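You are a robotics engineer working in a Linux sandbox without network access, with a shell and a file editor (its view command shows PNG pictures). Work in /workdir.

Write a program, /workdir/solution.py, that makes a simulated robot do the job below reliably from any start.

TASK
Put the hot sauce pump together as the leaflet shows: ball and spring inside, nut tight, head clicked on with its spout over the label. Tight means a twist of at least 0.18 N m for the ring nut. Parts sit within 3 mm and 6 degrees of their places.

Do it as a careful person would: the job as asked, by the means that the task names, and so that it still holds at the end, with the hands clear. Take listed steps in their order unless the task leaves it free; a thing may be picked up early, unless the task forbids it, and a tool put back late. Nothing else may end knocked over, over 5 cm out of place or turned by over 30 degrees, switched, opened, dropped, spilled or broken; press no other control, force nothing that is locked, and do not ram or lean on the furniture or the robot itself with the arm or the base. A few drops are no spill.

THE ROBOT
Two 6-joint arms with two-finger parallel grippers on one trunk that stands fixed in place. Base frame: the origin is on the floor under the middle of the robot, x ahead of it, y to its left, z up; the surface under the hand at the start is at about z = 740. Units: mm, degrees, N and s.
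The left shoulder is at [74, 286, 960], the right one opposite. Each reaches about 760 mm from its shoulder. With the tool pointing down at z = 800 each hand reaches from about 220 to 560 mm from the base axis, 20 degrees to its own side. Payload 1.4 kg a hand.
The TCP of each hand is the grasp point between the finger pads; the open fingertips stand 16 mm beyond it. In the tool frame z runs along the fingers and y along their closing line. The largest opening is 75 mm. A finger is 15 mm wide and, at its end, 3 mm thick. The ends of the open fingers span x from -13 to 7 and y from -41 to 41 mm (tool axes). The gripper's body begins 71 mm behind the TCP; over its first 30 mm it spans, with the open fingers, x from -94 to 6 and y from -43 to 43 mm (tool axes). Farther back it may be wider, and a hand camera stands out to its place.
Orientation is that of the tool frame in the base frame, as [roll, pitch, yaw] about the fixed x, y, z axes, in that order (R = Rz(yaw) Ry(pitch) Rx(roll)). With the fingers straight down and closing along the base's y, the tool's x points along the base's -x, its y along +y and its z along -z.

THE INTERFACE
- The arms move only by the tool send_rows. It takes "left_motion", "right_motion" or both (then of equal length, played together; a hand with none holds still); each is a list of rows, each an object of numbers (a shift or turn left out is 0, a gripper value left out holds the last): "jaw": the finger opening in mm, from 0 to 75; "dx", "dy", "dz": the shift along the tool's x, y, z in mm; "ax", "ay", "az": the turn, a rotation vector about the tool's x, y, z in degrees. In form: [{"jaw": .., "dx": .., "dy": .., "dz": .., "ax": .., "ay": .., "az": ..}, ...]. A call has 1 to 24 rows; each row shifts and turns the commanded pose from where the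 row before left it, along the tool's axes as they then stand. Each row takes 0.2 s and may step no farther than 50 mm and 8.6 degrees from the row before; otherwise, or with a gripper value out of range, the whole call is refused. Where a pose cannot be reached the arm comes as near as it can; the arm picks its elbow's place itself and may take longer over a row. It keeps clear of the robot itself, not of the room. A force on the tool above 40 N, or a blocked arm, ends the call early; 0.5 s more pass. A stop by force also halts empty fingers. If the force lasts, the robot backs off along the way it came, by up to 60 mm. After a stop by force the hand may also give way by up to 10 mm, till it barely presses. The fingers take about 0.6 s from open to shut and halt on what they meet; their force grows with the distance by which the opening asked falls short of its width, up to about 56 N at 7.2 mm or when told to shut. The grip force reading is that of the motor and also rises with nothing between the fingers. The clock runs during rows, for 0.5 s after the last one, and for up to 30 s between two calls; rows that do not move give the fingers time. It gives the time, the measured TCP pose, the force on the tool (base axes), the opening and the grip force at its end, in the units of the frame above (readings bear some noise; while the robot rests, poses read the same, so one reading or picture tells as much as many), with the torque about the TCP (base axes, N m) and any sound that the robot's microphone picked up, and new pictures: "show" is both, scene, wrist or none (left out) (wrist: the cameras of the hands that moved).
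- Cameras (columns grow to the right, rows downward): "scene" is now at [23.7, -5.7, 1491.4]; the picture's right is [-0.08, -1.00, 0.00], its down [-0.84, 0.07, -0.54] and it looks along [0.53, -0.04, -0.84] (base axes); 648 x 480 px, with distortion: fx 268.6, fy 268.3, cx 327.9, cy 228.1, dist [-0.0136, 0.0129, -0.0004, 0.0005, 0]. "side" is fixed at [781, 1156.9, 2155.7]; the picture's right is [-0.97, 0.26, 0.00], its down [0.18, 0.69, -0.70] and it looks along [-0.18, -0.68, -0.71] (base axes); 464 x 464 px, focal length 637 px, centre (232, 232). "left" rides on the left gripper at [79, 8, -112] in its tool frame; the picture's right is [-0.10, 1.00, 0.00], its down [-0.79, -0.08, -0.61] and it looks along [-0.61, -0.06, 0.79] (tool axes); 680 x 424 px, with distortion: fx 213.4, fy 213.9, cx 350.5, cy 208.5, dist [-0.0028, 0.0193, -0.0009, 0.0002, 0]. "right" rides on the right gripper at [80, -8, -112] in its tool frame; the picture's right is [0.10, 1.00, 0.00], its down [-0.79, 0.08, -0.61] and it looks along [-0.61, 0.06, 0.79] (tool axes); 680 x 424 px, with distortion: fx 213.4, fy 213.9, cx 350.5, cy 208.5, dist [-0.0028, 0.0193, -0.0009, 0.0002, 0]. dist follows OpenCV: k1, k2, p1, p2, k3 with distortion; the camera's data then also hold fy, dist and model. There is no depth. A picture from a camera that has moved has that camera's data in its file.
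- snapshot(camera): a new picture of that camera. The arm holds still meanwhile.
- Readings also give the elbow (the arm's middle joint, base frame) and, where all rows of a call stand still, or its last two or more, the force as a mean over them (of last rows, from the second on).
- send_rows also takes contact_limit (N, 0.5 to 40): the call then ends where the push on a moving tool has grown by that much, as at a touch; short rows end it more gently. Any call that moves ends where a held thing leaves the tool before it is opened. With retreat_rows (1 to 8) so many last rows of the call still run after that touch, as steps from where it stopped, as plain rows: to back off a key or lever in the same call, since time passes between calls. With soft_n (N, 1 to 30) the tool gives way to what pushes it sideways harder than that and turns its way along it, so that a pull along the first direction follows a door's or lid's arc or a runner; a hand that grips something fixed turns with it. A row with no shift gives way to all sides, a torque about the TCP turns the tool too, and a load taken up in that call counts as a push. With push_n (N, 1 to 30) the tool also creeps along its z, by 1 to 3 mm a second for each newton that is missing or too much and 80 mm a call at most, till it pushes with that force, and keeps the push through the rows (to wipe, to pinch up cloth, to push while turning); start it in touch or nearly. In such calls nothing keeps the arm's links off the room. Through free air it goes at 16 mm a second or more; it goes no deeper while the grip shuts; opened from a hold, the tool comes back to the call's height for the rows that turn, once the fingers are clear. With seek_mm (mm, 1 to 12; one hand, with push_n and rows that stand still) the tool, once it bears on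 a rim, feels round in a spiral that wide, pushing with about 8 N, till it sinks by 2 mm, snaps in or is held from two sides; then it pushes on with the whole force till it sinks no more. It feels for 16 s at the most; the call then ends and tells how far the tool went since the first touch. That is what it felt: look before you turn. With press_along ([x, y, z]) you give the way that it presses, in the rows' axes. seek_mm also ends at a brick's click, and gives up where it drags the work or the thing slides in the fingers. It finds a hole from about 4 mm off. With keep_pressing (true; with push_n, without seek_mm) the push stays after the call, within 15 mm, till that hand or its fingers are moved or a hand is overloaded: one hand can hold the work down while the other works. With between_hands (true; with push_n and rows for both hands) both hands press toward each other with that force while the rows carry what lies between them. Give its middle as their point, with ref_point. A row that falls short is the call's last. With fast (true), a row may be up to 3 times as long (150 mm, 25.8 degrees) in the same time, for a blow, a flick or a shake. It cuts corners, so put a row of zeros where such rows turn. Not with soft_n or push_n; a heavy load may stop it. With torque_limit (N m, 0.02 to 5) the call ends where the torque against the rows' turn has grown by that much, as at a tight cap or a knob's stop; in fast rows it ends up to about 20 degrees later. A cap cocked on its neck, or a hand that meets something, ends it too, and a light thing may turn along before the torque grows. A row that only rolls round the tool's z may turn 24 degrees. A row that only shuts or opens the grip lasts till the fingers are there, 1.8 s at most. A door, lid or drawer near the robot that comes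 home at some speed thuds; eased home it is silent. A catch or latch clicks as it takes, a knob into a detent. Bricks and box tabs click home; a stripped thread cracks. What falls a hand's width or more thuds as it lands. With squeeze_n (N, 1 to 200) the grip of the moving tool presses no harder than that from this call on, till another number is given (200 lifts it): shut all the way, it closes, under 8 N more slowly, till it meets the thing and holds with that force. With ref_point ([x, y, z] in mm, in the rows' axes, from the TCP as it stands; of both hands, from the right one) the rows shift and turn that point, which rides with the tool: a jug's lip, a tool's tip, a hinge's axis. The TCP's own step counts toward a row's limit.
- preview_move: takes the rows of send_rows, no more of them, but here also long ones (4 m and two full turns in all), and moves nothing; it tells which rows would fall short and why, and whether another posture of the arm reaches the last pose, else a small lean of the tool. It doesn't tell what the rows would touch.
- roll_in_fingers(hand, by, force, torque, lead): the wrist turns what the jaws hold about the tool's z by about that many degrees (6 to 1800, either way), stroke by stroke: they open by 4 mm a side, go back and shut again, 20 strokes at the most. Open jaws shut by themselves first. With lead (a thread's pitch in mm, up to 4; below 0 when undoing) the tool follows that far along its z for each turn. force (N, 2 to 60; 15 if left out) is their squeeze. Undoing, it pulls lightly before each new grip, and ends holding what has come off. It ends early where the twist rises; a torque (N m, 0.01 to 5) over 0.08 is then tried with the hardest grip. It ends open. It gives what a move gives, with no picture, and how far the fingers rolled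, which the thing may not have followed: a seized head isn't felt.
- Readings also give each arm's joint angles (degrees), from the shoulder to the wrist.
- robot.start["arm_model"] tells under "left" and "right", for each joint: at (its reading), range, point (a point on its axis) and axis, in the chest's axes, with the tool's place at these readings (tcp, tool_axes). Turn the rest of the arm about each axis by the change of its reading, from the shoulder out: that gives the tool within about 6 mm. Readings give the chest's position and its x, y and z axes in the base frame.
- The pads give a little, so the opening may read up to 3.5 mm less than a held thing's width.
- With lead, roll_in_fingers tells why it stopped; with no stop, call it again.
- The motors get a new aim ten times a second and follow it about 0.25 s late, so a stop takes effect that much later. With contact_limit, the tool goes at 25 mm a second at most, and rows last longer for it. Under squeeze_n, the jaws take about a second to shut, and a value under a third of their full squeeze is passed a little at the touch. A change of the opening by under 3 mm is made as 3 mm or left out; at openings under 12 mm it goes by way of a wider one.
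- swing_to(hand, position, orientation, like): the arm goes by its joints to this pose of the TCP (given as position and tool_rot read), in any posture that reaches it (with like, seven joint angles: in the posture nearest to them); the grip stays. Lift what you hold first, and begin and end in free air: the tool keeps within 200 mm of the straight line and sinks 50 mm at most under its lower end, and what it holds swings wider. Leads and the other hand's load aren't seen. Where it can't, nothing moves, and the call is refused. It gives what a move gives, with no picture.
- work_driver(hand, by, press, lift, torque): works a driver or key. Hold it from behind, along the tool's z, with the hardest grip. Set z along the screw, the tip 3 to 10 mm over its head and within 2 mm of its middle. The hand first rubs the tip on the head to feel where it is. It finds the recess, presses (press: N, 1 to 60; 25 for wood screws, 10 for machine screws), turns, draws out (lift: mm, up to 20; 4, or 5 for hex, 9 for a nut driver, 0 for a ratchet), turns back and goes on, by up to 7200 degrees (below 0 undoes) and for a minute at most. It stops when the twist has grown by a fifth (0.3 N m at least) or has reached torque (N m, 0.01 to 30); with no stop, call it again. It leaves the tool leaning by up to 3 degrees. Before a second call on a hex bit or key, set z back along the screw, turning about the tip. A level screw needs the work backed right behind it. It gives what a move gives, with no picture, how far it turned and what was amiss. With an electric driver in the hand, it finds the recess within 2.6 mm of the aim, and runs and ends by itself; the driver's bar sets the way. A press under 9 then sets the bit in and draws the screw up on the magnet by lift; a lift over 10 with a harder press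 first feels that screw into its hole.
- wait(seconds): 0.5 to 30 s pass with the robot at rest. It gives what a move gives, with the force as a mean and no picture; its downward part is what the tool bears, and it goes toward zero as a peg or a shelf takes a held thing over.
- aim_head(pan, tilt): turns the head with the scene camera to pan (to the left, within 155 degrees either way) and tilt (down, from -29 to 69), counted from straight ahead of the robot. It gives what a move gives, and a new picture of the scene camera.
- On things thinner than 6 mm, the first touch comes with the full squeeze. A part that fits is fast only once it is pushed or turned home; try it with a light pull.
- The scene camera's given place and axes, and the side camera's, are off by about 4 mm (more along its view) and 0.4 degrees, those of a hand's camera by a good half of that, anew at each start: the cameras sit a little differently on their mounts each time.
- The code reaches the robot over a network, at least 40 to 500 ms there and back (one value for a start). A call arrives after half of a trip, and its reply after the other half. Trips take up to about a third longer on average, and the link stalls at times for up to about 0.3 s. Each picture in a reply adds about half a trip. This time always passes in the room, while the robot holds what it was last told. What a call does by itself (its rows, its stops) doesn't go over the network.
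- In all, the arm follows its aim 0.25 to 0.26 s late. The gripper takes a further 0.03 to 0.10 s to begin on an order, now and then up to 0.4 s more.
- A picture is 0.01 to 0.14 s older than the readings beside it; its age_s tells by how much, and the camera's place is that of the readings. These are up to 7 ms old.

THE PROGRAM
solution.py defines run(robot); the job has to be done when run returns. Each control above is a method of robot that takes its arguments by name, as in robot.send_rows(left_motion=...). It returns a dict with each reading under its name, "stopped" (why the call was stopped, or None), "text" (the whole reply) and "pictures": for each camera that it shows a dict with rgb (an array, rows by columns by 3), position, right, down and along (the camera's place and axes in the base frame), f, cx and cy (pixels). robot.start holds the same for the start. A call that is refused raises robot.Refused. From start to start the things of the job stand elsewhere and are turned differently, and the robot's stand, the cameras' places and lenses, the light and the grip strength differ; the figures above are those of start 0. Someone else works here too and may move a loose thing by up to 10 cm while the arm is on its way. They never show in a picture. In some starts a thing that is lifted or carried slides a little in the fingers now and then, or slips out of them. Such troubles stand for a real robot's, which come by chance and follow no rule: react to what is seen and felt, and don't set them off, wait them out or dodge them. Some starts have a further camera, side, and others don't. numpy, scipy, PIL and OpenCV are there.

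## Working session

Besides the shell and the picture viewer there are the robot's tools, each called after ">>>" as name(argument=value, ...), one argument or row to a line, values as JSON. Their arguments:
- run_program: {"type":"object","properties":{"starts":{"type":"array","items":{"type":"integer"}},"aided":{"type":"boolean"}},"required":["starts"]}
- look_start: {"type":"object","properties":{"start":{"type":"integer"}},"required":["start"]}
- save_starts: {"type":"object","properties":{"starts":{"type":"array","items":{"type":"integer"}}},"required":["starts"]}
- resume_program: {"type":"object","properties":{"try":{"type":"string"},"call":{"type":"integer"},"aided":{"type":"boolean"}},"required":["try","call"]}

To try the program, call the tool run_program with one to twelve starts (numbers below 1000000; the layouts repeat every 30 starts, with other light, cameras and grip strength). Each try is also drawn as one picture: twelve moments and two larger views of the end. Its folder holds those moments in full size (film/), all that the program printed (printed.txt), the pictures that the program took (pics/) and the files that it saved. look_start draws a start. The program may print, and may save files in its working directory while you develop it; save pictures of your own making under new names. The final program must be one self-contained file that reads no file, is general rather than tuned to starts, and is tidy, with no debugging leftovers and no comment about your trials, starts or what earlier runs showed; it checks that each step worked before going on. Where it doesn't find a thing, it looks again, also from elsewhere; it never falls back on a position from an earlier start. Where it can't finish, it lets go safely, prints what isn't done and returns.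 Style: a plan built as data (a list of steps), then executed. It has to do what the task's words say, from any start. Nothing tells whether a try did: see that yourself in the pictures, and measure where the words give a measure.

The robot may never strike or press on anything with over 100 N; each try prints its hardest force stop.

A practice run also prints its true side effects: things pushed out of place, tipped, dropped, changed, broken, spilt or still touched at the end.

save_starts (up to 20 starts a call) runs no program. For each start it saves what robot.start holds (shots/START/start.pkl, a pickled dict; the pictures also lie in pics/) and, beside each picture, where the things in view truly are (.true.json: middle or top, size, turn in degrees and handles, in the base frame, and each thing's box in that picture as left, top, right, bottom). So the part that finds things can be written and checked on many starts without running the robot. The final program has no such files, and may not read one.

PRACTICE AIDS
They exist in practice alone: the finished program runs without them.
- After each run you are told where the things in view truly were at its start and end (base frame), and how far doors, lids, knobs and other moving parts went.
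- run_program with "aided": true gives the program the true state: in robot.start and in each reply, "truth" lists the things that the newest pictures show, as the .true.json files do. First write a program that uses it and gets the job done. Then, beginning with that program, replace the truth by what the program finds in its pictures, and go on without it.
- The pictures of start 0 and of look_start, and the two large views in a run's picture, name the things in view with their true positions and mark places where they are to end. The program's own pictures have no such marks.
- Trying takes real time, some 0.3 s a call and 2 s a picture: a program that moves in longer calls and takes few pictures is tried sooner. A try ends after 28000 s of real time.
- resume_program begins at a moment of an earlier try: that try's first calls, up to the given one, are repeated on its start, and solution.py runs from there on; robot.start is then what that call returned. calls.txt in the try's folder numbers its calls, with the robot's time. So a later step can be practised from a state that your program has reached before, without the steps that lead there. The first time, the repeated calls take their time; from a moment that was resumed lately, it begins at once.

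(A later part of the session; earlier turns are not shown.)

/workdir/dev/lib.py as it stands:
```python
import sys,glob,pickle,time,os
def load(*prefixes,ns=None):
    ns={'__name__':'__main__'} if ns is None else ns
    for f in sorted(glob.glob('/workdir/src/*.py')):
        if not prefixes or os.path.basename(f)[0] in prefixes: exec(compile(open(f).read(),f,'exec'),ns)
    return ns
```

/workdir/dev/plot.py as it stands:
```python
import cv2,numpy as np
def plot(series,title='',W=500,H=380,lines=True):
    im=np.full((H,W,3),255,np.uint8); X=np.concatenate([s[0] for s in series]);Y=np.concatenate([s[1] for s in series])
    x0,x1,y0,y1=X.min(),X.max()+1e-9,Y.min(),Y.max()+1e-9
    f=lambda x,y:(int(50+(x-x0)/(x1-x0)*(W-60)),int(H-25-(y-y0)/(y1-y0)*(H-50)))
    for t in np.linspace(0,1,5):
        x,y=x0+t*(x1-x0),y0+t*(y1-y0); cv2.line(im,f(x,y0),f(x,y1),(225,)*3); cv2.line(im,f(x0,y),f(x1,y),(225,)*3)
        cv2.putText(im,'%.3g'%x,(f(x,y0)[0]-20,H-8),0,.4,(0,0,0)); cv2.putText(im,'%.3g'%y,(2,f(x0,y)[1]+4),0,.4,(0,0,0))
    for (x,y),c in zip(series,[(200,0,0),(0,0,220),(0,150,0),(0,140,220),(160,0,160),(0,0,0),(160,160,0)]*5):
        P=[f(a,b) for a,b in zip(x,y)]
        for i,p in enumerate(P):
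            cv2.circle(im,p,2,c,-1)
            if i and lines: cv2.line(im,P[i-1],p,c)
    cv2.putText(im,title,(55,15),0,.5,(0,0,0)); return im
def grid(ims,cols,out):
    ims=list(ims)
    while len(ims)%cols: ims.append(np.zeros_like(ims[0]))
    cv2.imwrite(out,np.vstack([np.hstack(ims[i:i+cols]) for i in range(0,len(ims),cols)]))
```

```bash
cd /workdir; cat dev/hook.py dev/m1.py dev/r.py dev/base.py dev/ov.py
```

```text
# ======================= development hooks
import sys, os, pickle, time, traceback
np.set_printoptions(precision=2, suppress=True, linewidth=170)
NAME={'steel sauce jar':JAR,'pump lid':LID,'pump barrel':BARREL,'valve ball':BALL,'pump spring':SPRING,'pump plunger':PLUNGER,'ring nut':NUT,'portion collar':COLLAR,'spout head':HEAD,'drying board':BOARD}
def tpose(t):
    T=frame([*t['centre'][:2],t['foot_top_z'][0]],turn(Z*t['yaw']))
    return T@frame([0,42.5,0]) if t['name']=='spout head' else T
import types
_m=sys.modules['sol']=types.ModuleType('sol')
for _k,_v in list(globals().items()):
    if isinstance(_v,type) and _v.__module__==__name__: _v.__module__='sol'; setattr(_m,_k,_v)
class Dev: n=0; calls=0; truth={}; log=[]; fits={}; worker=None; keep=True
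class Proxy:
    def __init__(s,r): s._r=r; s.start=r.start; s.Refused=r.Refused; s.upd(r.start)
    def upd(s,x):
        for t in x.get('truth',[]) or []: Dev.truth[NAME.get(t['name'],t['name'])]=t
    def __getattr__(s,k):
        f=getattr(s._r,k)
        def g(**a):
            Dev.calls+=1; x=f(**a); s.upd(x)
            import re
            m=re.findall(r'(?im)^.*(?:sound|heard|click|thud|crack).*$',x.get('text',''))
            if m: print('   SOUND',m)
            if x.get('stopped'): print('   STOPPED',k,x['stopped'])
            return x
        return g
def tt(*names): return ' | '.join('%s %s z%s yaw%s tilt%s'%(n,[int(c) for c in Dev.truth[n]['centre'][:2]],[int(c) for c in Dev.truth[n]['foot_top_z']],Dev.truth[n]['yaw'],Dev.truth[n]['tilt']) for n in names if n in Dev.truth)
def _note(self,*a): print('  [%d %.0fs]'%(Dev.calls,self.rig.reply['clock']),*a); sys.stdout.flush()
Worker.note=_note
_fit=World.fit
def _f(self,view,hand,name,shape=None,slack=None):
    f=_fit(self,view,hand,name,shape,slack)
    if slack is None: Dev.fits[name]=f
    elif name in Dev.fits and f.score>max(Dev.fits[name].score+.07,.5): print('      shifted',name,'%.2f->%.2f'%(Dev.fits[name].score,f.score),gap(f.pose,Dev.fits[name].pose)); Dev.fits[name]=f
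    return f
World.fit=_f
_study=Eyes.study
def _s(self,hand,*a,**k):
    Dev.fits={}; Dev.n+=1
    if Dev.keep: pickle.dump((hand,{k:v for k,v in self.rig.reply.items() if k!='pictures'}|{'pictures':{hand:self.rig.reply['pictures'][hand]}},self.world),open('w%03d.pkl'%Dev.n,'wb'))
    r=_study(self,hand,*a,**k); v=self.view
    im=cv2.resize((255*(v.colour[:,:,::-1]/255.)**.75).astype(np.uint8),None,fx=2,fy=2,interpolation=cv2.INTER_CUBIC)
    for n,f in Dev.fits.items():
        if f.edges is None: continue
        for p in f.edges.pixels*2+.5: cv2.circle(im,tuple((p*8).astype(int)),7,(0,255,0) if f.score>GOOD_FIT else (255,0,255),-1,cv2.LINE_AA,3)
    cv2.imwrite('o%03d.jpg'%Dev.n,im[::-1,::-1],[1,88])
    print('    pic',Dev.n,hand[0],' '.join('%s %.2f'%x for x in self.scores.items())); return r
Eyes.study=_s
def ckpt(w,tag):
    r=w.rig.robot; w.rig.robot=None; v=w.eyes.view; w.eyes.view=None
    pickle.dump(w,open('ck_%s.pkl'%tag,'wb')); w.rig.robot=r; w.eyes.view=v; print('CKPT',tag,'call',Dev.calls); sys.stdout.flush()
def restore(robot,path):
    w=pickle.load(open(path,'rb')); w.rig.robot=robot; return w
def begin(robot):
    sys.stdout=open('out.txt','w',buffering=1); return Proxy(robot)
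def from_truth(w):
    for n,t in Dev.truth.items():
        if n in KINDS and n not in w.world.known(): w.world.put(n,tpose(t),ON_TABLE)
_sag=Rig.learn_sag
def _ls(self,hand):
    print('      sag goal',self.goal[hand].round(0),'short',self.goal[hand]-self.world.joints[hand]-self.world.error[hand][:6],'trim',self.trim[hand]); _sag(self,hand)
Rig.learn_sag=_ls
def refresh(w):
    w.rig.hold('right',show='both')
    for n in w.world.known():
        if w.world.nodes[n].parent is None and n in Dev.truth and norm(tpose(Dev.truth[n])[:2,3]-w.world.pose(n)[:2,3])>25: print('MOVED',n); w.world.put(n,tpose(Dev.truth[n]),ON_TABLE)
FIT={LID:Fitting(LID,JAR,113,105,1.0),BARREL:Fitting(BARREL,LID,30,-71.5,1.0),BALL:Fitting(BALL,BARREL,104,10,3),SPRING:Fitting(SPRING,BARREL,104,25,1.5),PLUNGER:Fitting(PLUNGER,BARREL,104,65,0.8)}
def quick_survey(w):
    for h in HANDS: w.rig.anchor(h); w.rig.play(h,spaced(h,[w.rig.goal[h],RAISED+[PARKED[0],0,0,0,0,0]])); w.park(h)
    for h in HANDS:
        for a,r,z,t,roll in ((0,380,960,15,0),(35,380,960,15,40),(35,330,950,0,-40)):
            T=frame(SHOULDER[h]*[1,1,0]+toward(a*MIRROR[h])*r+Z*z,pointing(a*MIRROR[h],t)@turn(Z*roll))
            w.travel(h,posture_for(h,T)); w.rig.hold(h,show='wrist'); from_truth(w); w.eyes.study(h)
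        w.park(h)
def do(w,f):
    n=f.part; print('=====',n)
    goals=[w.goal_on(f,max(f.seat,f.rim-KINDS[n].grip_height+10),s) for s in ((0,180) if n==LID else (0,))]
    m=w.best_move(n,goals,f.rim+25-max(f.seat,f.rim-KINDS[n].grip_height+10)); print(m.hand,m.cost,'tilt',angle_between(m.grip[:3,2],-Z))
    w.pick(n,m); print(tt(n)); spin=w.insert(f,m); print(tt(n,f.base),'trim',w.rig.trim[m.hand])
    w.release(m.hand,n,w.goal_on(f,f.seat,spin),(1,1,2,1,1,1),f.base); print(tt(n,f.base)); print('rel',w.world.nodes[n].pose[:3,3],turn_of(w.world.nodes[n].pose))
    if n in (BALL,SPRING): w.world.forget(n)
    ckpt(w,n)
def run(robot):
    robot=begin(robot)
    try:
        w=Worker(robot); quick_survey(w); print(w.world.error); ckpt(w,'survey')
        for n in FIT: do(w,FIT[n])
        nut1(w)
    except Exception: traceback.print_exc(file=sys.stdout)

def nut1(w):
    rig,world=w.rig,w.world; n=NUT; print('===== nut')
    f=Fitting(NUT,PLUNGER,81,55,0.8); g=Fitting(NUT,LID,33,20,0.8)
    m=w.best_move(n,[w.goal_on(g,25)],75); h=m.hand; print(m.hand,m.cost,'tilt',angle_between(m.grip[:3,2],-Z))
    w.pick(n,m); print(tt(n)); ckpt(w,'nutpicked')
    def tool(f,z): return w.tool_for(h,n,w.goal_on(f,z),m.tool)
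    def miss(f,z): return gap(world.pose(n),tool(f,z)@world.nodes[n].pose)
    w.travel(h,posture_for(h,tool(f,106))); rig.anchor(h); w.settle(h,tool(f,106)); print('plunger',world.nodes[PLUNGER].pose[:3,3],turn_of(world.nodes[PLUNGER].pose))
    for i in range(4):
        w.settle(h,tool(f,72)); off=miss(f,72); w.note('align',off,tt(n,PLUNGER))
        if norm(off[:2])<.8: break
    rig.ease(h,tool(f,54),pace=1.2,shake=.9,fade=6,show='wrist'); w.eyes.study(h); w.note('entered',miss(f,54),tt(n,PLUNGER))
    for z in (36,30,24,18):
        rig.ease(h,tool(g,z),pace=1.5,shake=.9,fade=6,show='wrist'); w.eyes.study(h); w.note('down',z,miss(g,z),tt(n,PLUNGER),rig.reply[h+'_wrist_force'])
    ckpt(w,'nutdown')
def nut2(w):
    rig,world=w.rig,w.world; h='right'; n=NUT; g=Fitting(NUT,LID,33,25,0.8)
    rig.set_jaw(h,66); world.put(n,w.goal_on(g,25),(.5,.5,1,1,1,1),LID); rig.trim[h]*=0
    c=world.pose(n)[:3,3]; hd=bearing(c-SHOULDER[h])
    T=frame(c+Z*20,pointing(hd,0))
    w.settle(h,T); print(tt(n)); rig.anchor(h); w.settle(h,T); w.note('miss',gap(world.pose(h),T))
    for i in range(6):
        r=rig.robot.roll_in_fingers(hand=h,by=240,force=25,torque=0.25,lead=3); rig.take(r); rig.lose_aim(h)
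        print(r['text'] if i==0 else r['text'].split('clock')[0]); print({k:v for k,v in r.items() if 'left' not in k and k not in ('text','truth','pictures')}); print(tt(n,PLUNGER,LID,JAR)); w.note('miss',gap(world.pose(h),T))
        w.eyes.look(h)
        if 'twist' in r['text'] and i>0 and Dev.truth[n]['foot_top_z'][0]<861: break
    ckpt(w,'tight')
def run(robot):
    robot=begin(robot)
    try:
        w=restore(robot,'../013_start4/ck_nutdown.pkl'); nut2(w)
    except Exception: traceback.print_exc(file=sys.stdout)
import sys,glob,pickle,time,os
sys.path.insert(0,'/workdir/dev')
_ns=globals()
for _f in sorted(glob.glob('/workdir/src/*.py'))+['/workdir/dev/hook.py']: exec(compile(open(_f).read(),_f,'exec'),_ns)
from plot import grid,plot
def rundir(r): return glob.glob('/workdir/runs/%s*'%r)[0]
def shot(r,n):
    h,rep,w=pickle.load(open('%s/w%03d.pkl'%(rundir(r),n),'rb')); v=View(rep['pictures'][h])
    v.cover([carry(inverse(w.nodes[camera_of(h)].pose),x) for x in gripper_hulls(rep[h+'_width'])]); return h,rep,w,v
def draw(v,fit,size=250,g=.7,text=None,dots=True):
    if fit.edges is None: return np.zeros((size,size,3),np.uint8)
    u=fit.edges.pixels; c=(u.min(0)+u.max(0))/2; h=(u.max(0)-u.min(0)).max()/2+8; k=size/2/h
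    M=np.array([[-k,0,size/2+k*c[0]],[0,-k,size/2+k*c[1]]]); im=cv2.warpAffine((255*(v.colour[:,:,::-1]/255.)**g).astype(np.uint8),M,(size,size),flags=cv2.INTER_CUBIC)
    for p in u@M[:,:2].T+M[:,2] if dots else []: cv2.circle(im,tuple((p*8).astype(int)),7,(0,255,0),-1,cv2.LINE_AA,3)
    cv2.putText(im,text or '%.2f'%fit.score,(3,14),0,.5,(0,255,255)); return im
import sys,cv2,numpy as np,glob
# ov.py run cols scale crop n...
run=glob.glob('/workdir/runs/%s*'%sys.argv[1])[0]; cols=int(sys.argv[2]); sc=float(sys.argv[3]); crop=sys.argv[4]; ims=[]
crop={'-':'0,0,1360,848','c':'330,230,1030,800','z':'480,300,880,700'}.get(crop,crop); x0,y0,x1,y1=map(int,crop.split(','))
for n in sys.argv[5:]:
    i=cv2.resize(cv2.imread('%s/o%03d.jpg'%(run,int(n)))[y0:y1,x0:x1],None,fx=sc,fy=sc,interpolation=cv2.INTER_AREA); cv2.putText(i,n,(3,16),0,.6,(0,255,255),2); ims.append(i)
while len(ims)%cols: ims.append(np.zeros_like(ims[0]))
cv2.imwrite('/workdir/v/a.png',np.vstack([np.hstack(ims[i:i+cols]) for i in range(0,len(ims),cols)]))
```

```bash
cd /workdir; cat tab.py; python tab.py | head -80; ls runs; ls runs/013_start4 | head -100; cat shots/4/pics/*scene.true.json | head -60; cat dev/tp.py dev/x0.py dev/plot.py
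```

```text
import json,glob,pickle
ab={'drying board':'brd','portion collar':'col','pump barrel':'bar','pump lid':'lid','pump plunger':'plu','pump spring':'spr','ring nut':'nut','spout head':'head','steel sauce jar':'jar','valve ball':'ball'}
for s in range(30):
    T={}
    for f in glob.glob(f'shots/{s}/pics/*.true.json'):
        for t in json.load(open(f))['things']:
            T.setdefault(t['name'],t)
    d=pickle.load(open(f'shots/{s}/start.pkl','rb'))
    print('==',s,d.get('head pan, tilt'),d['pictures']['scene']['f'],d['pictures']['left']['f'], {tuple(t['size']) for t in T.values()}-{(160,130,44),(24,24,14),(39,39,104),(112,152,30),(26,26,81),(24,23,40),(50,50,21),(38,123,29),(110,150,113),(14,14,14)}, min(t['foot_top_z'][0] for t in T.values()))
    print('   ',' '.join(f"{ab.get(n,n)}({t['centre'][0]:.0f},{t['centre'][1]:.0f}{'^' if t['foot_top_z'][0]>741 else ''}{','+str(int(t['yaw'])) if ab.get(n) in('jar','head','lid') else ''}{' T' if t['tilt'] else ''})" for n,t in sorted(T.items())))
== 0 [-4.7, 57.6] 268.6 213.4 set() 740.0
    brd(536,-291) col(360,44) bar(659,-187) lid(542,109,-93) plu(664,-69) spr(558,-310^) nut(320,-330) head(432,227,-85) jar(456,-98,-112)
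== 1 [7.5, 60.5] 338.5 213.4 set() 740.0
    brd(470,-180) col(446,368) bar(550,-292) lid(330,175,68) plu(435,-34) spr(341,-180) nut(336,7) head(575,380,-68) jar(563,145,80) ball(554,13)
== 2 [-4.3, 59.4] 339.8 213.4 set() 740.0
    brd(345,-229) col(386,54) bar(259,-193) lid(374,-48,-86) plu(353,-395) spr(416,-194^) nut(533,-423) head(556,259,-15) jar(568,6,32) ball(349,-268^)
== 3 [-8.1, 56.4] 256.9 213.4 set() 740.0
    brd(535,-305) col(396,183) bar(578,-446) lid(500,93,85) plu(574,-293^) spr(657,-277) nut(366,-368) head(542,258,-180) jar(403,-108,-74) ball(405,-226)
== 4 [-5.4, 55.9] 288.4 213.4 set() 740.0
    brd(470,-280) col(506,-52) bar(603,16) lid(429,75,-80) plu(399,-29) spr(592,-144) nut(423,-511) head(583,296,8) jar(346,-123,90) ball(354,-239)
== 5 [-3.7, 58.1] 269.8 213.4 set() 740.0
    brd(480,-280) col(523,303) bar(480,-322^) lid(628,-61,172) plu(626,-217) spr(400,-416) nut(484,-471) head(540,152,-35) jar(409,-84,-115) ball(560,-410)
== 6 [8.2, 52.8] 306.9 213.4 set() 740.0
    brd(520,-180) col(573,351) bar(429,-224) lid(581,166,-156) plu(405,-86) spr(511,-274) nut(637,-176) head(498,352,173) jar(538,-7,-92) ball(553,-314)
== 7 [-3.1, 51.7] 298.7 213.4 set() 740.0
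    brd(488,-212) col(453,198) bar(406,-117) lid(704,198,98) plu(448,-349) spr(520,-505) nut(652,-505) head(544,154,17) jar(633,-53,-175) ball(433,-51)
== 8 [-12.1, 60.7] 310.5 213.4 set() 740.0
    brd(536,-402) col(665,-15) bar(527,-306) lid(337,84,-110) plu(588,-277) spr(410,-469) nut(448,-231) head(633,103,-66) jar(437,-117,-90) ball(558,-584)
== 9 None 663.0 213.4 {(420.0, 193.0, 265.0)} 740.0
    brd(470,-330) col(386,-103) bar(360,-136) pump leaflet(719,-160) lid(411,2,-81) plu(566,-375) spr(337,-259) nut(469,-484) head(614,141,77) jar(505,-163,-100) ball(436,-538)
== 10 [-13.0, 59.5] 336.9 213.4 set() 733.0
    brd(467,-291) col(416,-28) bar(406,-483) lid(431,203,-14) plu(399,-147 T) spr(339,-31) nut(246,-229) head(604,109,70) jar(554,-85,-168) ball(568,-345)
== 11 [-21.2, 58.9] 325.3 213.4 set() 740.0
    brd(576,-344) col(348,-167) bar(362,-37) lid(500,65,-112) plu(606,-146) spr(629,-304^) nut(396,-519) head(443,233,76) jar(489,-141,17) ball(392,-359)
== 12 [-0.4, 60.2] 296.0 213.4 set() 740.0
    brd(378,-246) col(566,185) bar(409,-346) lid(448,127,85) plu(598,-43) spr(292,-155 T) nut(632,-127) head(518,294,-167) jar(470,-50,-98) ball(545,-386)
== 13 [-10.4, 59.9] 274.9 213.4 set() 740.0
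    brd(539,-333) col(309,55) bar(471,-561) lid(496,37,-76) plu(352,-451) spr(392,-484) nut(311,-227) head(579,241,-87) jar(477,-133,101) ball(539,-297^)
== 14 [-5.7, 61.3] 306.2 213.4 set() 736.0
    brd(473,-239) col(386,307) bar(555,-391) lid(345,133,-38) plu(380,-180) spr(452,-353 T) nut(610,-35) head(558,275,8) jar(472,-49,-92) ball(390,-399)
== 15 [9.4, 48.7] 311.8 213.4 set() 740.0
    brd(493,-163) col(475,383) bar(433,-79) lid(498,282,-91) plu(364,-93) spr(451,-181^) nut(399,-319) head(330,198,-4) jar(554,117,-124)
== 16 [-12.3, 63.0] 323.6 213.4 set() 740.0
    brd(395,-268) col(378,-101) bar(387,-275^) lid(251,128,-169) plu(474,-411) spr(361,-153 T) nut(601,-218) head(498,198,86) jar(545,-61,-127) ball(533,-462)
== 17 [-11.1, 60.1] 282.2 213.4 set() 740.0
    brd(610,-217) col(445,161) bar(483,-387) lid(594,153,-101) plu(394,-113) spr(596,-224^) nut(388,-199) head(313,-13,-29) jar(511,-22,-3) ball(533,-375)
== 18 None 663.0 213.4 set() 740.0
    brd(470,-330) col(489,151) bar(611,-76) lid(621,99,163) plu(358,-403) spr(354,-67) nut(266,-358) head(439,244,96) jar(471,-140,-89) ball(552,-395)
== 19 [-9.9, 62.1] 259.6 213.4 set() 740.0
    brd(470,-280) col(343,32) bar(346,-160) lid(571,221,179) plu(392,-438) spr(465,-419) nut(218,-191) head(598,-40,8) jar(462,-58,-95) ball(439,-467)
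== 20 [5.5, 55.3] 352.7 213.4 set() 736.0
    col(435,102) bar(417,-25) lid(478,280,-78) plu(629,-195) spr(423,-268) nut(580,-340) head(695,237,15) jar(584,60,46) ball(401,-105 T)
== 21 [-0.4, 58.0] 344.8 213.4 set() 740.0
    brd(470,-130) col(383,136) bar(562,-56) lid(553,256,-120) plu(376,-200) spr(471,-331) nut(288,-311) head(399,398,-85) jar(573,64,-10) ball(335,-67)
== 22 [-13.9, 55.6] 320.2 213.4 set() 740.0
    col(649,-97) bar(383,-117) lid(532,60,-73) plu(490,-525) spr(553,-316^) nut(537,-455) head(659,-251,-33) jar(513,-154,8) ball(440,-432)
== 23 [-9.2, 62.7] 299.6 213.4 set() 740.0
    brd(479,-189) col(377,-14) bar(331,-229) lid(263,218,-87) plu(474,-194^) spr(593,-168) nut(408,-408) head(485,220,173) jar(521,-1,-112) ball(429,-120^)
== 24 [-5.1, 56.2] 328.9 213.4 set() 731.0
    brd(392,-204) col(612,213) bar(347,-264^) lid(459,95,-85) plu(434,-356 T) spr(578,-347) nut(428,-421) head(465,237,140) jar(572,-94,-19) ball(337,-334)
== 25 [-5.7, 51.6] 284.5 213.4 set() 740.0
    col(449,241) bar(539,-290) lid(682,163,-138) plu(542,-219) spr(698,22) nut(467,-97) head(656,382,132) jar(481,117,99) ball(507,-16)
== 26 [-8.4, 60.3] 339.8 213.4 set() 740.0
    brd(463,-261) col(319,-116) bar(480,-458) lid(317,107,-114) plu(432,-271^) spr(585,-257) nut(244,-314) head(449,302,36) jar(585,15,70)
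== 27 [2.3, 61.6] 294.2 213.4 set() 740.0
    brd(469,-259) col(412,77) bar(331,-269) lid(265,-24,163) plu(428,-395) spr(507,-419) nut(613,-169) head(418,336,-148) jar(552,-27,48) ball(513,-320^)
== 28 [-15.0, 59.2] 335.0 213.4 set() 740.0
    brd(470,-318) col(522,168) bar(516,-541) lid(503,11,79) plu(550,-436) spr(454,-326^) nut(248,-265) head(398,194,87) jar(520,-145,-95) ball(337,-170)
== 29 [-4.1, 56.3] 343.0 213.4 set() 740.0
    brd(570,-130) col(507,229) bar(480,173) lid(617,185,2) plu(446,-226) spr(439,-138) nut(609,-277) head(371,199,-134) jar(719,-1,6) ball(713,108)
002_start1
004_start1
005_start1
006_start1
007_start2
007_start4
008_start4
009_start2
010_start4
011_start4
012_start4
013_start4
014_start4
calls.txt
ck_nutdown.pkl
ck_nutpicked.pkl
ck_plunger.pkl
ck_spring.pkl
film
film.png
o001.jpg
o002.jpg
o003.jpg
o004.jpg
o005.jpg
o006.jpg
o007.jpg
o008.jpg
o009.jpg
o010.jpg
o011.jpg
o012.jpg
o013.jpg
o014.jpg
o015.jpg
o016.jpg
o017.jpg
o018.jpg
o019.jpg
o020.jpg
o021.jpg
o022.jpg
o023.jpg
o024.jpg
o025.jpg
o026.jpg
o027.jpg
o028.jpg
o029.jpg
o030.jpg
o031.jpg
o032.jpg
o033.jpg
o034.jpg
o035.jpg
o036.jpg
o037.jpg
o038.jpg
o039.jpg
o040.jpg
o041.jpg
o042.jpg
o043.jpg
o044.jpg
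out.txt
pics
printed.txt
solution.py
w001.pkl
w002.pkl
w003.pkl
w004.pkl
w005.pkl
w006.pkl
w007.pkl
w008.pkl
w009.pkl
w010.pkl
w011.pkl
w012.pkl
w013.pkl
w014.pkl
w015.pkl
w016.pkl
w017.pkl
w018.pkl
w019.pkl
w020.pkl
w021.pkl
w022.pkl
w023.pkl
w024.pkl
w025.pkl
w026.pkl
w027.pkl
w028.pkl
w029.pkl
w030.pkl
w031.pkl
w032.pkl
w033.pkl
w034.pkl
w035.pkl
w036.pkl
w037.pkl
w038.pkl
w039.pkl
w040.pkl
w041.pkl
w042.pkl
w043.pkl
w044.pkl
{"time_s": 0.0, "things": [{"name": "steel sauce jar", "centre": [346.0, -123.0, 796.0], "size": [110.0, 150.0, 113.0], "yaw": 90.0, "tilt": 0, "foot_top_z": [740.0, 853.0], "box": [336, 238, 389, 311]}, {"name": "pump lid", "centre": [429.0, 75.0, 755.0], "size": [112.0, 152.0, 30.0], "yaw": -80.0, "tilt": 0, "foot_top_z": [740.0, 770.0], "box": [262, 236, 310, 290]}, {"name": "pump barrel", "centre": [603.0, 16.0, 792.0], "size": [39.0, 39.0, 104.0], "yaw": 9.0, "tilt": 0, "foot_top_z": [740.0, 844.0], "box": [295, 188, 308, 216]}, {"name": "valve ball", "centre": [354.0, -239.0, 747.0], "size": [14.0, 14.0, 14.0], "yaw": 27.0, "tilt": 0, "foot_top_z": [740.0, 754.0]}, {"name": "pump spring", "centre": [592.0, -144.0, 760.0], "size": [24.0, 23.0, 40.0], "yaw": 52.0, "tilt": 0, "foot_top_z": [740.0, 780.0], "box": [349, 203, 357, 215]}, {"name": "pump plunger", "centre": [399.0, -29.0, 780.0], "size": [26.0, 26.0, 81.0], "yaw": 169.0, "tilt": 0, "foot_top_z": [740.0, 821.0], "box": [318, 254, 327, 273]}, {"name": "portion collar", "centre": [506.0, -52.0, 747.0], "size": [24.0, 24.0, 14.0], "yaw": -179.0, "tilt": 0, "foot_top_z": [740.0, 754.0], "box": [323, 232, 330, 241]}, {"name": "ring nut", "centre": [423.0, -511.0, 750.0], "size": [50.0, 50.0, 21.0], "yaw": 74.0, "tilt": 0, "foot_top_z": [740.0, 761.0], "box": [472, 237, 492, 255]}, {"name":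 "spout head", "centre": [583.0, 296.0, 754.0], "size": [38.0, 123.0, 29.0], "yaw": 8.0, "tilt": 0, "foot_top_z": [740.0, 769.0]}, {"name": "drying board", "centre": [470.0, -280.0, 762.0], "size": [160.0, 130.0, 44.0], "yaw": -90.0, "tilt": 0, "foot_top_z": [740.0, 784.0], "box": [373, 220, 435, 261]}]}from t1 import *
load('g','h',ns=globals())
def world_of(s):
    d=pickle.load(open(f'../shots/{s}/start.pkl','rb')); w=World(); import json
    for h in HANDS: w.arm_moved(h,PARKED)
    for f in glob.glob(f'../shots/{s}/pics/*.true.json'):
        j=json.load(open(f))
        for t in (j if isinstance(j,list) else j['things']):
            if t['name'] in NAME: w.put(NAME[t['name']],tpose(t),ON_TABLE)
    return w
if __name__=='__main__':
  for s in range(30):
    w=world_of(s); w.forget(JAR); p=Planner(w); o=[]; t=time.time()
    for n in w.known():
        if n in (JAR,BOARD): continue
        x=''
        for h in HANDS:
            c=p.pick_costs(h,n,w.pose(n),grips_on(n)).min(0); ok=TILTS[np.isfinite(c)]
            if len(ok): x+=h[0].upper()+'%d'%ok[np.abs(ok).argmin()]
        o.append(n[:3]+':'+(x or '-----'))
    print(s,' '.join(o),round(time.time()-t,1))
import numpy as np, time, os, sys, pickle, math
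from scipy.spatial.transform import Rotation as Rot
def T_of(p,R):
    T=np.eye(4);T[:3,:3]=R;T[:3,3]=p;return T
def read(r,h):
    return T_of(r[h+'_position'], Rot.from_euler('xyz',r[h+'_tool_rot'],degrees=True).as_matrix())
def Rz(a): return Rot.from_euler('z',a,degrees=True).as_matrix()
def Ry(a): return Rot.from_euler('y',a,degrees=True).as_matrix()
def Rx(a): return Rot.from_euler('x',a,degrees=True).as_matrix()
DOWN=np.diag([-1.,1,-1])
def orient(head,tilt,roll=0): return Rz(head)@Ry(-tilt)@DOWN@Rz(roll)
BASE={'left':np.array([60,300.]),'right':np.array([60,-300.])}
def az(h,p): return math.degrees(math.atan2(p[1]-BASE[h][1],p[0]-BASE[h][0]))
class Rig:
    def __init__(s,robot):
        s.r=robot; s.last=robot.start; s.cmd={h:read(robot.start,h) for h in BASE}; s.log=[]
    def rec(s,tag,r,**k):
        d={a:b for a,b in r.items() if a!='text'}; d['tag']=tag; d['cmd']={h:s.cmd[h].copy() for h in BASE}; d.update(k); s.log.append(d)
        if 'clock' in r: s.last=r
        return r
    def rows(s,h,Ts,jaw=None,**k):
        r=None
        for i in range(0,len(Ts),24):
            rows=[];c=s.cmd[h]
            for T in Ts[i:i+24]:
                d=np.linalg.inv(c)@T; v=Rot.from_matrix(d[:3,:3]).as_rotvec(degrees=True)
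                row=dict(zip(('dx','dy','dz','ax','ay','az'),map(float,[*d[:3,3],*v])))
                if jaw is not None: row['jaw']=jaw
                rows.append(row); c=T
            s.cmd[h]=c
            kk=dict(k)
            if i+24<len(Ts): kk.pop('show',None)
            r=s.rec('rows',s.r.send_rows(**{h+'_motion':rows},**kk),hand=h)
            if r['stopped']: print('STOP',r['stopped']); break
        return r
    def go(s,h,T,step=30,astep=6,hold=0,**k):
        c=s.cmd[h]; v=Rot.from_matrix(c[:3,:3].T@T[:3,:3]).as_rotvec()
        n=max(1,math.ceil(max(np.linalg.norm(T[:3,3]-c[:3,3])/step,np.degrees(np.linalg.norm(v))/astep)))
        return s.rows(h,[T_of(c[:3,3]+(T[:3,3]-c[:3,3])*i/n,c[:3,:3]@Rot.from_rotvec(v*i/n).as_matrix()) for i in range(1,n+1)]+[T]*hold,**k)
    def swing(s,h,T):
        r=s.r.swing_to(hand=h,position=[float(x) for x in T[:3,3]],orientation=[float(x) for x in Rot.from_matrix(T[:3,:3]).as_euler('xyz',degrees=True)])
        s.cmd[h]=T.copy(); return s.rec('swing',r,hand=h)
    def save(s): pickle.dump(s.log,open('log.pkl','wb'))
    def sh(s,tag,h):
        r=s.last; d=np.linalg.inv(s.cmd[h])@read(r,h)
        print(tag,r['clock'],r[h+'_position'],'err',np.round(read(r,h)[:3,3]-s.cmd[h][:3,3],1),np.round(Rot.from_matrix(d[:3,:3]).as_rotvec(degrees=True),1),'F',r[h+'_wrist_force'],r[h+'_moment'],'w',r[h+'_width'],r[h+'_grip_force'],r[h+'_joint angles'],r['stopped'])
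def thing(r,n):
    return next(t for t in r['truth'] if t['name']==n)
SIDE={'left':-1,'right':1}
def fk(h,q):
    s=SIDE[h]; M=Rz(s*q[0]); p=np.array([60,-300.*s,959.6])+M@[20.5,0,0]
    M=M@Ry(q[1]); p=p+M@[0,0,264]
    M=M@Ry(q[2]); p=p+M@[-60,0,244.9]
    M=M@Ry(q[3]); p=p+M@[0,0,74]
    M=M@Rx(s*(q[4]-90)); p=p+M@[0,0,166]
    M=M@Rz(s*q[5]); return T_of(p+M@[44,0,0],M)
def ik(h,T):
    s=SIDE[h]; W=T[:3,3]-T[:3,:3]@[44,0,166]-[60,-300*s,959.6]
    a=math.degrees(math.atan2(W[1],W[0])); M=Rz(-a)@T[:3,:3]; z=M[:,2]
    b=-math.degrees(math.asin(z[1])); ph=math.degrees(math.atan2(z[0],z[2]))%360
    N=(Ry(ph)@Rx(b)).T@M; c=math.degrees(math.atan2(N[1,0],N[0,0]))
    r=math.hypot(W[0],W[1])-20.5-74*math.sin(math.radians(ph)); zz=W[2]-74*math.cos(math.radians(ph))
    l3=math.hypot(60,244.9); d=math.hypot(r,zz); cs=(d*d-264**2-l3**2)/(2*264*l3)
    if abs(cs)>1: return None
    e=math.acos(cs); q2=math.degrees(math.atan2(r,zz)-math.atan2(l3*math.sin(e),264+l3*math.cos(e))); q3=math.degrees(e+math.atan2(60,244.9))
    return np.array([s*a,q2,q3,ph-q2-q3,90+s*b,s*c])
def joints(r,h): return np.delete(np.array(r[h+'_joint angles']),2)
def goj(g,h,q,step=4,hold=0,**k):
    q0=ik(h,g.cmd[h]); n=max(1,math.ceil(np.abs(q-q0).max()/step*1.2))
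    while True:
        Ts=[g.cmd[h]]+[fk(h,q0+(q-q0)*i/n) for i in range(1,n+1)]
        if all(np.linalg.norm(a[:3,3]-b[:3,3])<45 and Rot.from_matrix(a[:3,:3].T@b[:3,:3]).magnitude()<.14 for a,b in zip(Ts,Ts[1:])): break
        n+=1
    return g.rows(h,Ts[1:]+[Ts[-1]]*hold,**k)
import cv2,numpy as np
def plot(series,title='',W=500,H=380,lines=True):
    im=np.full((H,W,3),255,np.uint8); X=np.concatenate([s[0] for s in series]);Y=np.concatenate([s[1] for s in series])
    x0,x1,y0,y1=X.min(),X.max()+1e-9,Y.min(),Y.max()+1e-9
    f=lambda x,y:(int(50+(x-x0)/(x1-x0)*(W-60)),int(H-25-(y-y0)/(y1-y0)*(H-50)))
    for t in np.linspace(0,1,5):
        x,y=x0+t*(x1-x0),y0+t*(y1-y0); cv2.line(im,f(x,y0),f(x,y1),(225,)*3); cv2.line(im,f(x0,y),f(x1,y),(225,)*3)
        cv2.putText(im,'%.3g'%x,(f(x,y0)[0]-20,H-8),0,.4,(0,0,0)); cv2.putText(im,'%.3g'%y,(2,f(x0,y)[1]+4),0,.4,(0,0,0))
    for (x,y),c in zip(series,[(200,0,0),(0,0,220),(0,150,0),(0,140,220),(160,0,160),(0,0,0),(160,160,0)]*5):
        P=[f(a,b) for a,b in zip(x,y)]
        for i,p in enumerate(P):
            cv2.circle(im,p,2,c,-1)
            if i and lines: cv2.line(im,P[i-1],p,c)
    cv2.putText(im,title,(55,15),0,.5,(0,0,0)); return im
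def grid(ims,cols,out):
    ims=list(ims)
    while len(ims)%cols: ims.append(np.zeros_like(ims[0]))
    cv2.imwrite(out,np.vstack([np.hstack(ims[i:i+cols]) for i in range(0,len(ims),cols)]))
```

View /workdir/start0/pics/000_scene.png

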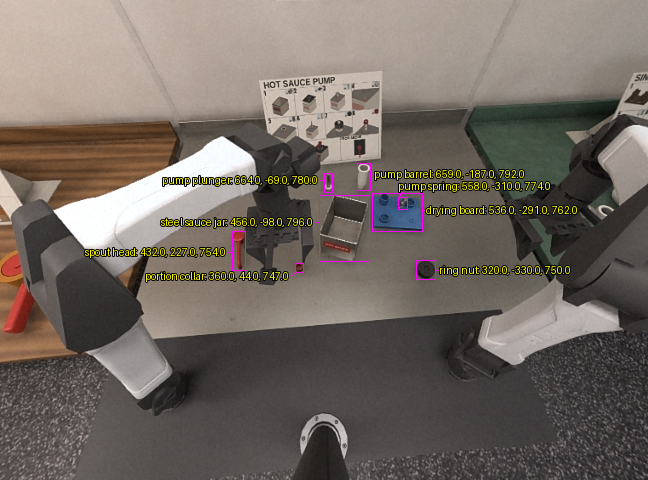

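```bash
cd /workdir; grep -h "sag\|=====\|miss\|align" runs/012_start4/out.txt runs/013_start4/out.txt | cut -c1-190 | head -120; cat dev/stiff.py; cat runs/013_start4/printed.txt | tail -30; head -20 runs/013_start4/calls.txt | cut -c1-200
```

```text
===== lid
  [31 73s] pick miss [-0.23 -0.84 -0.41]
  [38 92s] align [-0.25 -0.51  0.43  0.   -0.03 -0.11]
===== barrel
  [48 122s] pick miss [ 1.66  5.7  -0.72]
  [49 126s] pick miss [-3.32  3.6  -2.84]
  [50 130s] pick miss [-3.04  1.55 -2.94]
  [51 134s] pick miss [-7.49  1.34 -3.83]
  [58 154s] align [-2.14 -0.45  0.81 -0.06  0.38  0.16]
  [59 158s] align [-0.34  0.58 -1.05  0.2  -0.29  0.01]
===== ball
  [70 194s] pick miss [-1.4   0.31 -1.41]
  [77 216s] align [ 0.57  0.02 -0.63 -0.09  0.02 -0.09]
===== spring
  [87 243s] pick miss [ 0.65 -0.21  1.16]
===== spring
      sag goal [ 16.  51.  74.  26.  82. -14.] short [-0.   -0.18 -0.15 -0.03 -0.02  0.1 ] trim [0. 0. 0. 0. 0. 0.]
      sag goal [ 16.  57.  69.  25.  82. -13.] short [ 0.07 -0.02 -0.38  0.24  0.09 -0.13] trim [-0.   -0.08 -0.06 -0.01 -0.    0.04]
  [7 244s] pick miss [-2.28 -1.5  -1.21]
      sag goal [ 16.  57.  69.  25.  82. -13.] short [-0.06 -0.01 -0.01  0.03 -0.12 -0.12] trim [ 0.02 -0.09 -0.34  0.12  0.03 -0.01]
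  [8 248s] pick miss [ 0.38 -1.06  0.1 ]
===== spring
      sag goal [ 9. 62. 58. 22. 89. -2.] short [ 0.03  0.05  0.36 -0.05  0.15  0.02] trim [0. 0. 0. 0. 0. 0.]
      sag goal [ 9. 70. 47. 25. 89. -2.] short [ 0.03  0.06 -0.36  0.08  0.01 -0.07] trim [ 0.01  0.02  0.25 -0.02  0.07  0.01]
  [21 283s] pick miss [-2.98  0.5  -0.83]
      sag goal [ 9. 70. 47. 25. 89. -2.] short [-0.02  0.03 -0.87  0.45 -0.03 -0.2 ] trim [ 0.02  0.03  0.    0.01  0.07 -0.02]
  [22 287s] pick miss [-5.25  0.2  -0.93]
      sag goal [10. 70. 47. 25. 89. -2.] short [ 0.02  0.2   0.79 -0.35 -0.06 -0.07] trim [ 0.01  0.04 -0.8   0.36  0.06 -0.12]
  [23 291s] pick miss [6.88 0.05 3.42]
      sag goal [10. 70. 47. 25. 89. -2.] short [ 0.02 -0.2  -0.17 -0.09 -0.04  0.07] trim [ 0.02  0.15 -0.09  0.12  0.04 -0.14]
  [24 295s] pick miss [-3.99  0.3  -0.76]
      sag goal [ 33. -12. 131.  21.  91.   1.] short [-0.03 -0.4  -0.04 -0.21 -0.03  0.15] trim [ 0.02  0.05 -0.16  0.08  0.03 -0.12]
      sag goal [ 32. -12. 137.  13.  91.   1.] short [-0.04  0.21 -0.37 -0.02 -0.03  0.13] trim [ 0.02 -0.24 -0.18 -0.02  0.02 -0.05]
  [31 316s] align [-2.22 -0.09 -1.49  2.91  1.6   0.28]
      sag goal [ 35. -11. 136.  13.  95.   1.] short [-0.12  0.1   0.37 -0.07  0.09  0.06] trim [ 0.   -0.13 -0.44 -0.03  0.01 -0.  ]
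  [32 321s] align [ 0.66  0.98  1.84  0.17 -0.26  0.18]
===== plunger
      sag goal [ 40.  40.  82.  51.  84. -41.] short [ 0.01 -0.63  0.3  -0.12 -0.05 -0.12] trim [0. 0. 0. 0. 0. 0.]
      sag goal [ 41.  43.  83.  46.  84. -40.] short [ 0.02  0.25 -0.23 -0.05  0.02  0.06] trim [ 0.   -0.54  0.19 -0.05 -0.02 -0.04]
  [43 352s] pick miss [-0.83 -0.87  0.24]
      sag goal [32. 14. 89. 67. 90.  1.] short [-0.02  1.    0.37  0.03  0.57 -0.02] trim [ 0.01 -0.4   0.07 -0.06 -0.01 -0.03]
      sag goal [32. 18. 88. 67. 91.  1.] short [-0.02  2.87  2.05 -2.1  -0.12 -0.04] trim [ 0.    0.54  0.33 -0.05  0.47 -0.03]
  [50 372s] align [ 3.45  1.5  25.95  1.51 -2.79 -0.17]
      sag goal [32. 18. 88. 67. 91.  1.] short [-0.15 -2.37 -1.38  2.87 -0.19 -0.1 ] trim [-0.    3.38  2.35 -2.13  0.42 -0.04]
  [51 376s] align [  0.58   0.97 -18.15  -1.78   4.26  -0.28]
      sag goal [33. 14. 93. 62. 92.  2.] short [ 0.11 -0.85 -0.78  0.06 -0.16 -0.01] trim [-0.07  1.04  1.01  0.72  0.33 -0.08]
  [52 381s] align [-2.43 -3.17 -8.27 -0.01 -0.02 -0.25]
      sag goal [33. 16. 91. 64. 92.  2.] short [-0.09 -0.47 -0.33 -0.94 -0.2  -0.06] trim [-0.02  0.26  0.3   0.74  0.26 -0.09]
  [53 386s] align [-9.95 -7.52  0.1  -5.77  8.27 -0.28]
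      sag goal [ 33.   7. 102.  53.  92.   2.] short [ 0.06  0.   -0.22  0.03 -0.08  0.1 ] trim [-0.06 -0.1   0.09 -0.13  0.16 -0.1 ]
  [54 391s] align [-0.02 -1.39 -0.6   0.61 -1.46 -0.1 ]
===== nut
      sag goal [-29.  43.  89.  38.  90.  -1.] short [-0.07 -0.6   0.07 -0.03  0.   -0.15] trim [0. 0. 0. 0. 0. 0.]
      sag goal [-29.  47.  89.  34.  90.  -0.] short [ 0.07  0.27 -0.04  0.07  0.05  0.  ] trim [-0.02 -0.51  0.02 -0.01  0.   -0.06]
  [66 427s] pick miss [ 1.79 -0.95  1.15]
      sag goal [32. 16. 88. 66. 90.  1.] short [ 0.05 -0.15 -0.22 -0.11  0.09 -0.  ] trim [ 0.   -0.35  0.01  0.01  0.02 -0.06]
      sag goal [32. 16. 95. 59. 90.  1.] short [-0.01  0.11 -0.01  0.08 -0.09 -0.09] trim [ 0.02 -0.41 -0.1  -0.03  0.05 -0.06]
  [73 449s] align [ 1.26  0.19 -0.21 -0.1  -0.1  -0.17] nut [347, -124] z[915, 937] yaw134.0 tilt1 | plunger [345, -124] z[845, 926] yaw118.0 tilt0
      sag goal [32. 16. 95. 59. 90.  1.] short [-0.12  0.17  0.05 -0.03 -0.12  0.09] trim [ 0.02 -0.37 -0.11 -0.    0.02 -0.09]
  [74 453s] align [ 1.08  0.24  0.37 -0.01 -0.23  0.02] nut [346, -125] z[917, 938] yaw134.0 tilt1 | plunger [345, -124] z[845, 926] yaw118.0 tilt0
      sag goal [32. 15. 96. 59. 90.  1.] short [-0.1  -0.12  0.11  0.01 -0.01 -0.03] trim [-0.03 -0.3  -0.09 -0.01 -0.03 -0.06]
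  [75 458s] align [ 0.89  0.74 -0.83 -0.06  0.06 -0.01] nut [345, -125] z[916, 938] yaw134.0 tilt1 | plunger [345, -124] z[845, 926] yaw118.0 tilt0
      sag goal [32. 15. 96. 59. 90.  1.] short [ 0.01 -0.17 -0.03  0.03 -0.02  0.06] trim [-0.07 -0.35 -0.05 -0.01 -0.03 -0.07]
  [76 462s] align [ 0.51 -0.   -1.21 -0.11  0.06  0.02] nut [345, -126] z[916, 938] yaw134.0 tilt1 | plunger [345, -124] z[845, 926] yaw118.0 tilt0
from lib import *; load('a','b','c',ns=globals())
import x0
from plot import *
np.set_printoptions(precision=3,suppress=True,linewidth=170)
A=[];B=[]
for run in ('009_start2','008_start4'):
  for r in pickle.load(open(f'../runs/{run}/log.pkl','rb')):
    h=r.get('hand')
    if not h or r['stopped']: continue
    q=x0.joints(r,h); qc=posture_for(h,r['cmd'][h]); 
    if np.isnan(qc).any() or np.abs(qc-q).max()>25: continue
    p=tool_pose(h,q)[:3,3]; F=np.array(r[h+'_wrist_force']); M=np.array(r[h+'_moment'])
    tau=[joint_sign(h,i)*a[:,JOINT_AXIS[i]]@(np.cross(p-o,F)/1000+M) for i,(o,a) in enumerate(joint_frames(h,q))]
    A.append(qc-q);B.append(tau)
A=np.array(A);B=np.array(B)
for i in range(6): print(i,np.polyfit(A[:,i],B[:,i],1),np.corrcoef(A[:,i],B[:,i])[0,1])
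grid([plot([(A[:,i],B[:,i])],'j%d'%(i+1),lines=False) for i in range(6)],3,'../v/a.png')
print(r.keys())
1 0.9 s swing_to
2 5.3 s send_rows
3 7.1 s send_rows
4 8.0 s swing_to
5 8.9 s swing_to
6 11.7 s send_rows
7 13.4 s send_rows
8 14.5 s swing_to
9 17.4 s send_rows
10 18.4 s send_rows
11 22.1 s send_rows
12 23.1 s send_rows
13 27.1 s send_rows
14 28.1 s send_rows
15 32.4 s send_rows
16 33.3 s swing_to
17 36.2 s send_rows
18 37.2 s send_rows
19 40.3 s send_rows
20 41.3 s send_rows
```

```bash
cd /workdir; python - <<'P'
import cv2,numpy as np
ims=[cv2.imread(f'shots/{s}/pics/000_scene.png') for s in (9,18)]
print([i.shape for i in ims])
cv2.imwrite('v/a.png',np.hstack([cv2.resize(i,(640,480)) for i in ims]))
P
python dev/ov.py 012 2 0.5 - 1 2 3 4 5 6; cp v/a.png v/b.png; python - <<'P'
import cv2,numpy as np
ims=[cv2.imread(f'/workdir/shots/{s}/pics/000_scene.png') for s in (9,18)]
cv2.imwrite('/workdir/v/a.png',np.hstack([cv2.resize(i,(640,480)) for i in ims]))
P
```

```text
[(480, 648, 3), (480, 648, 3)]
```

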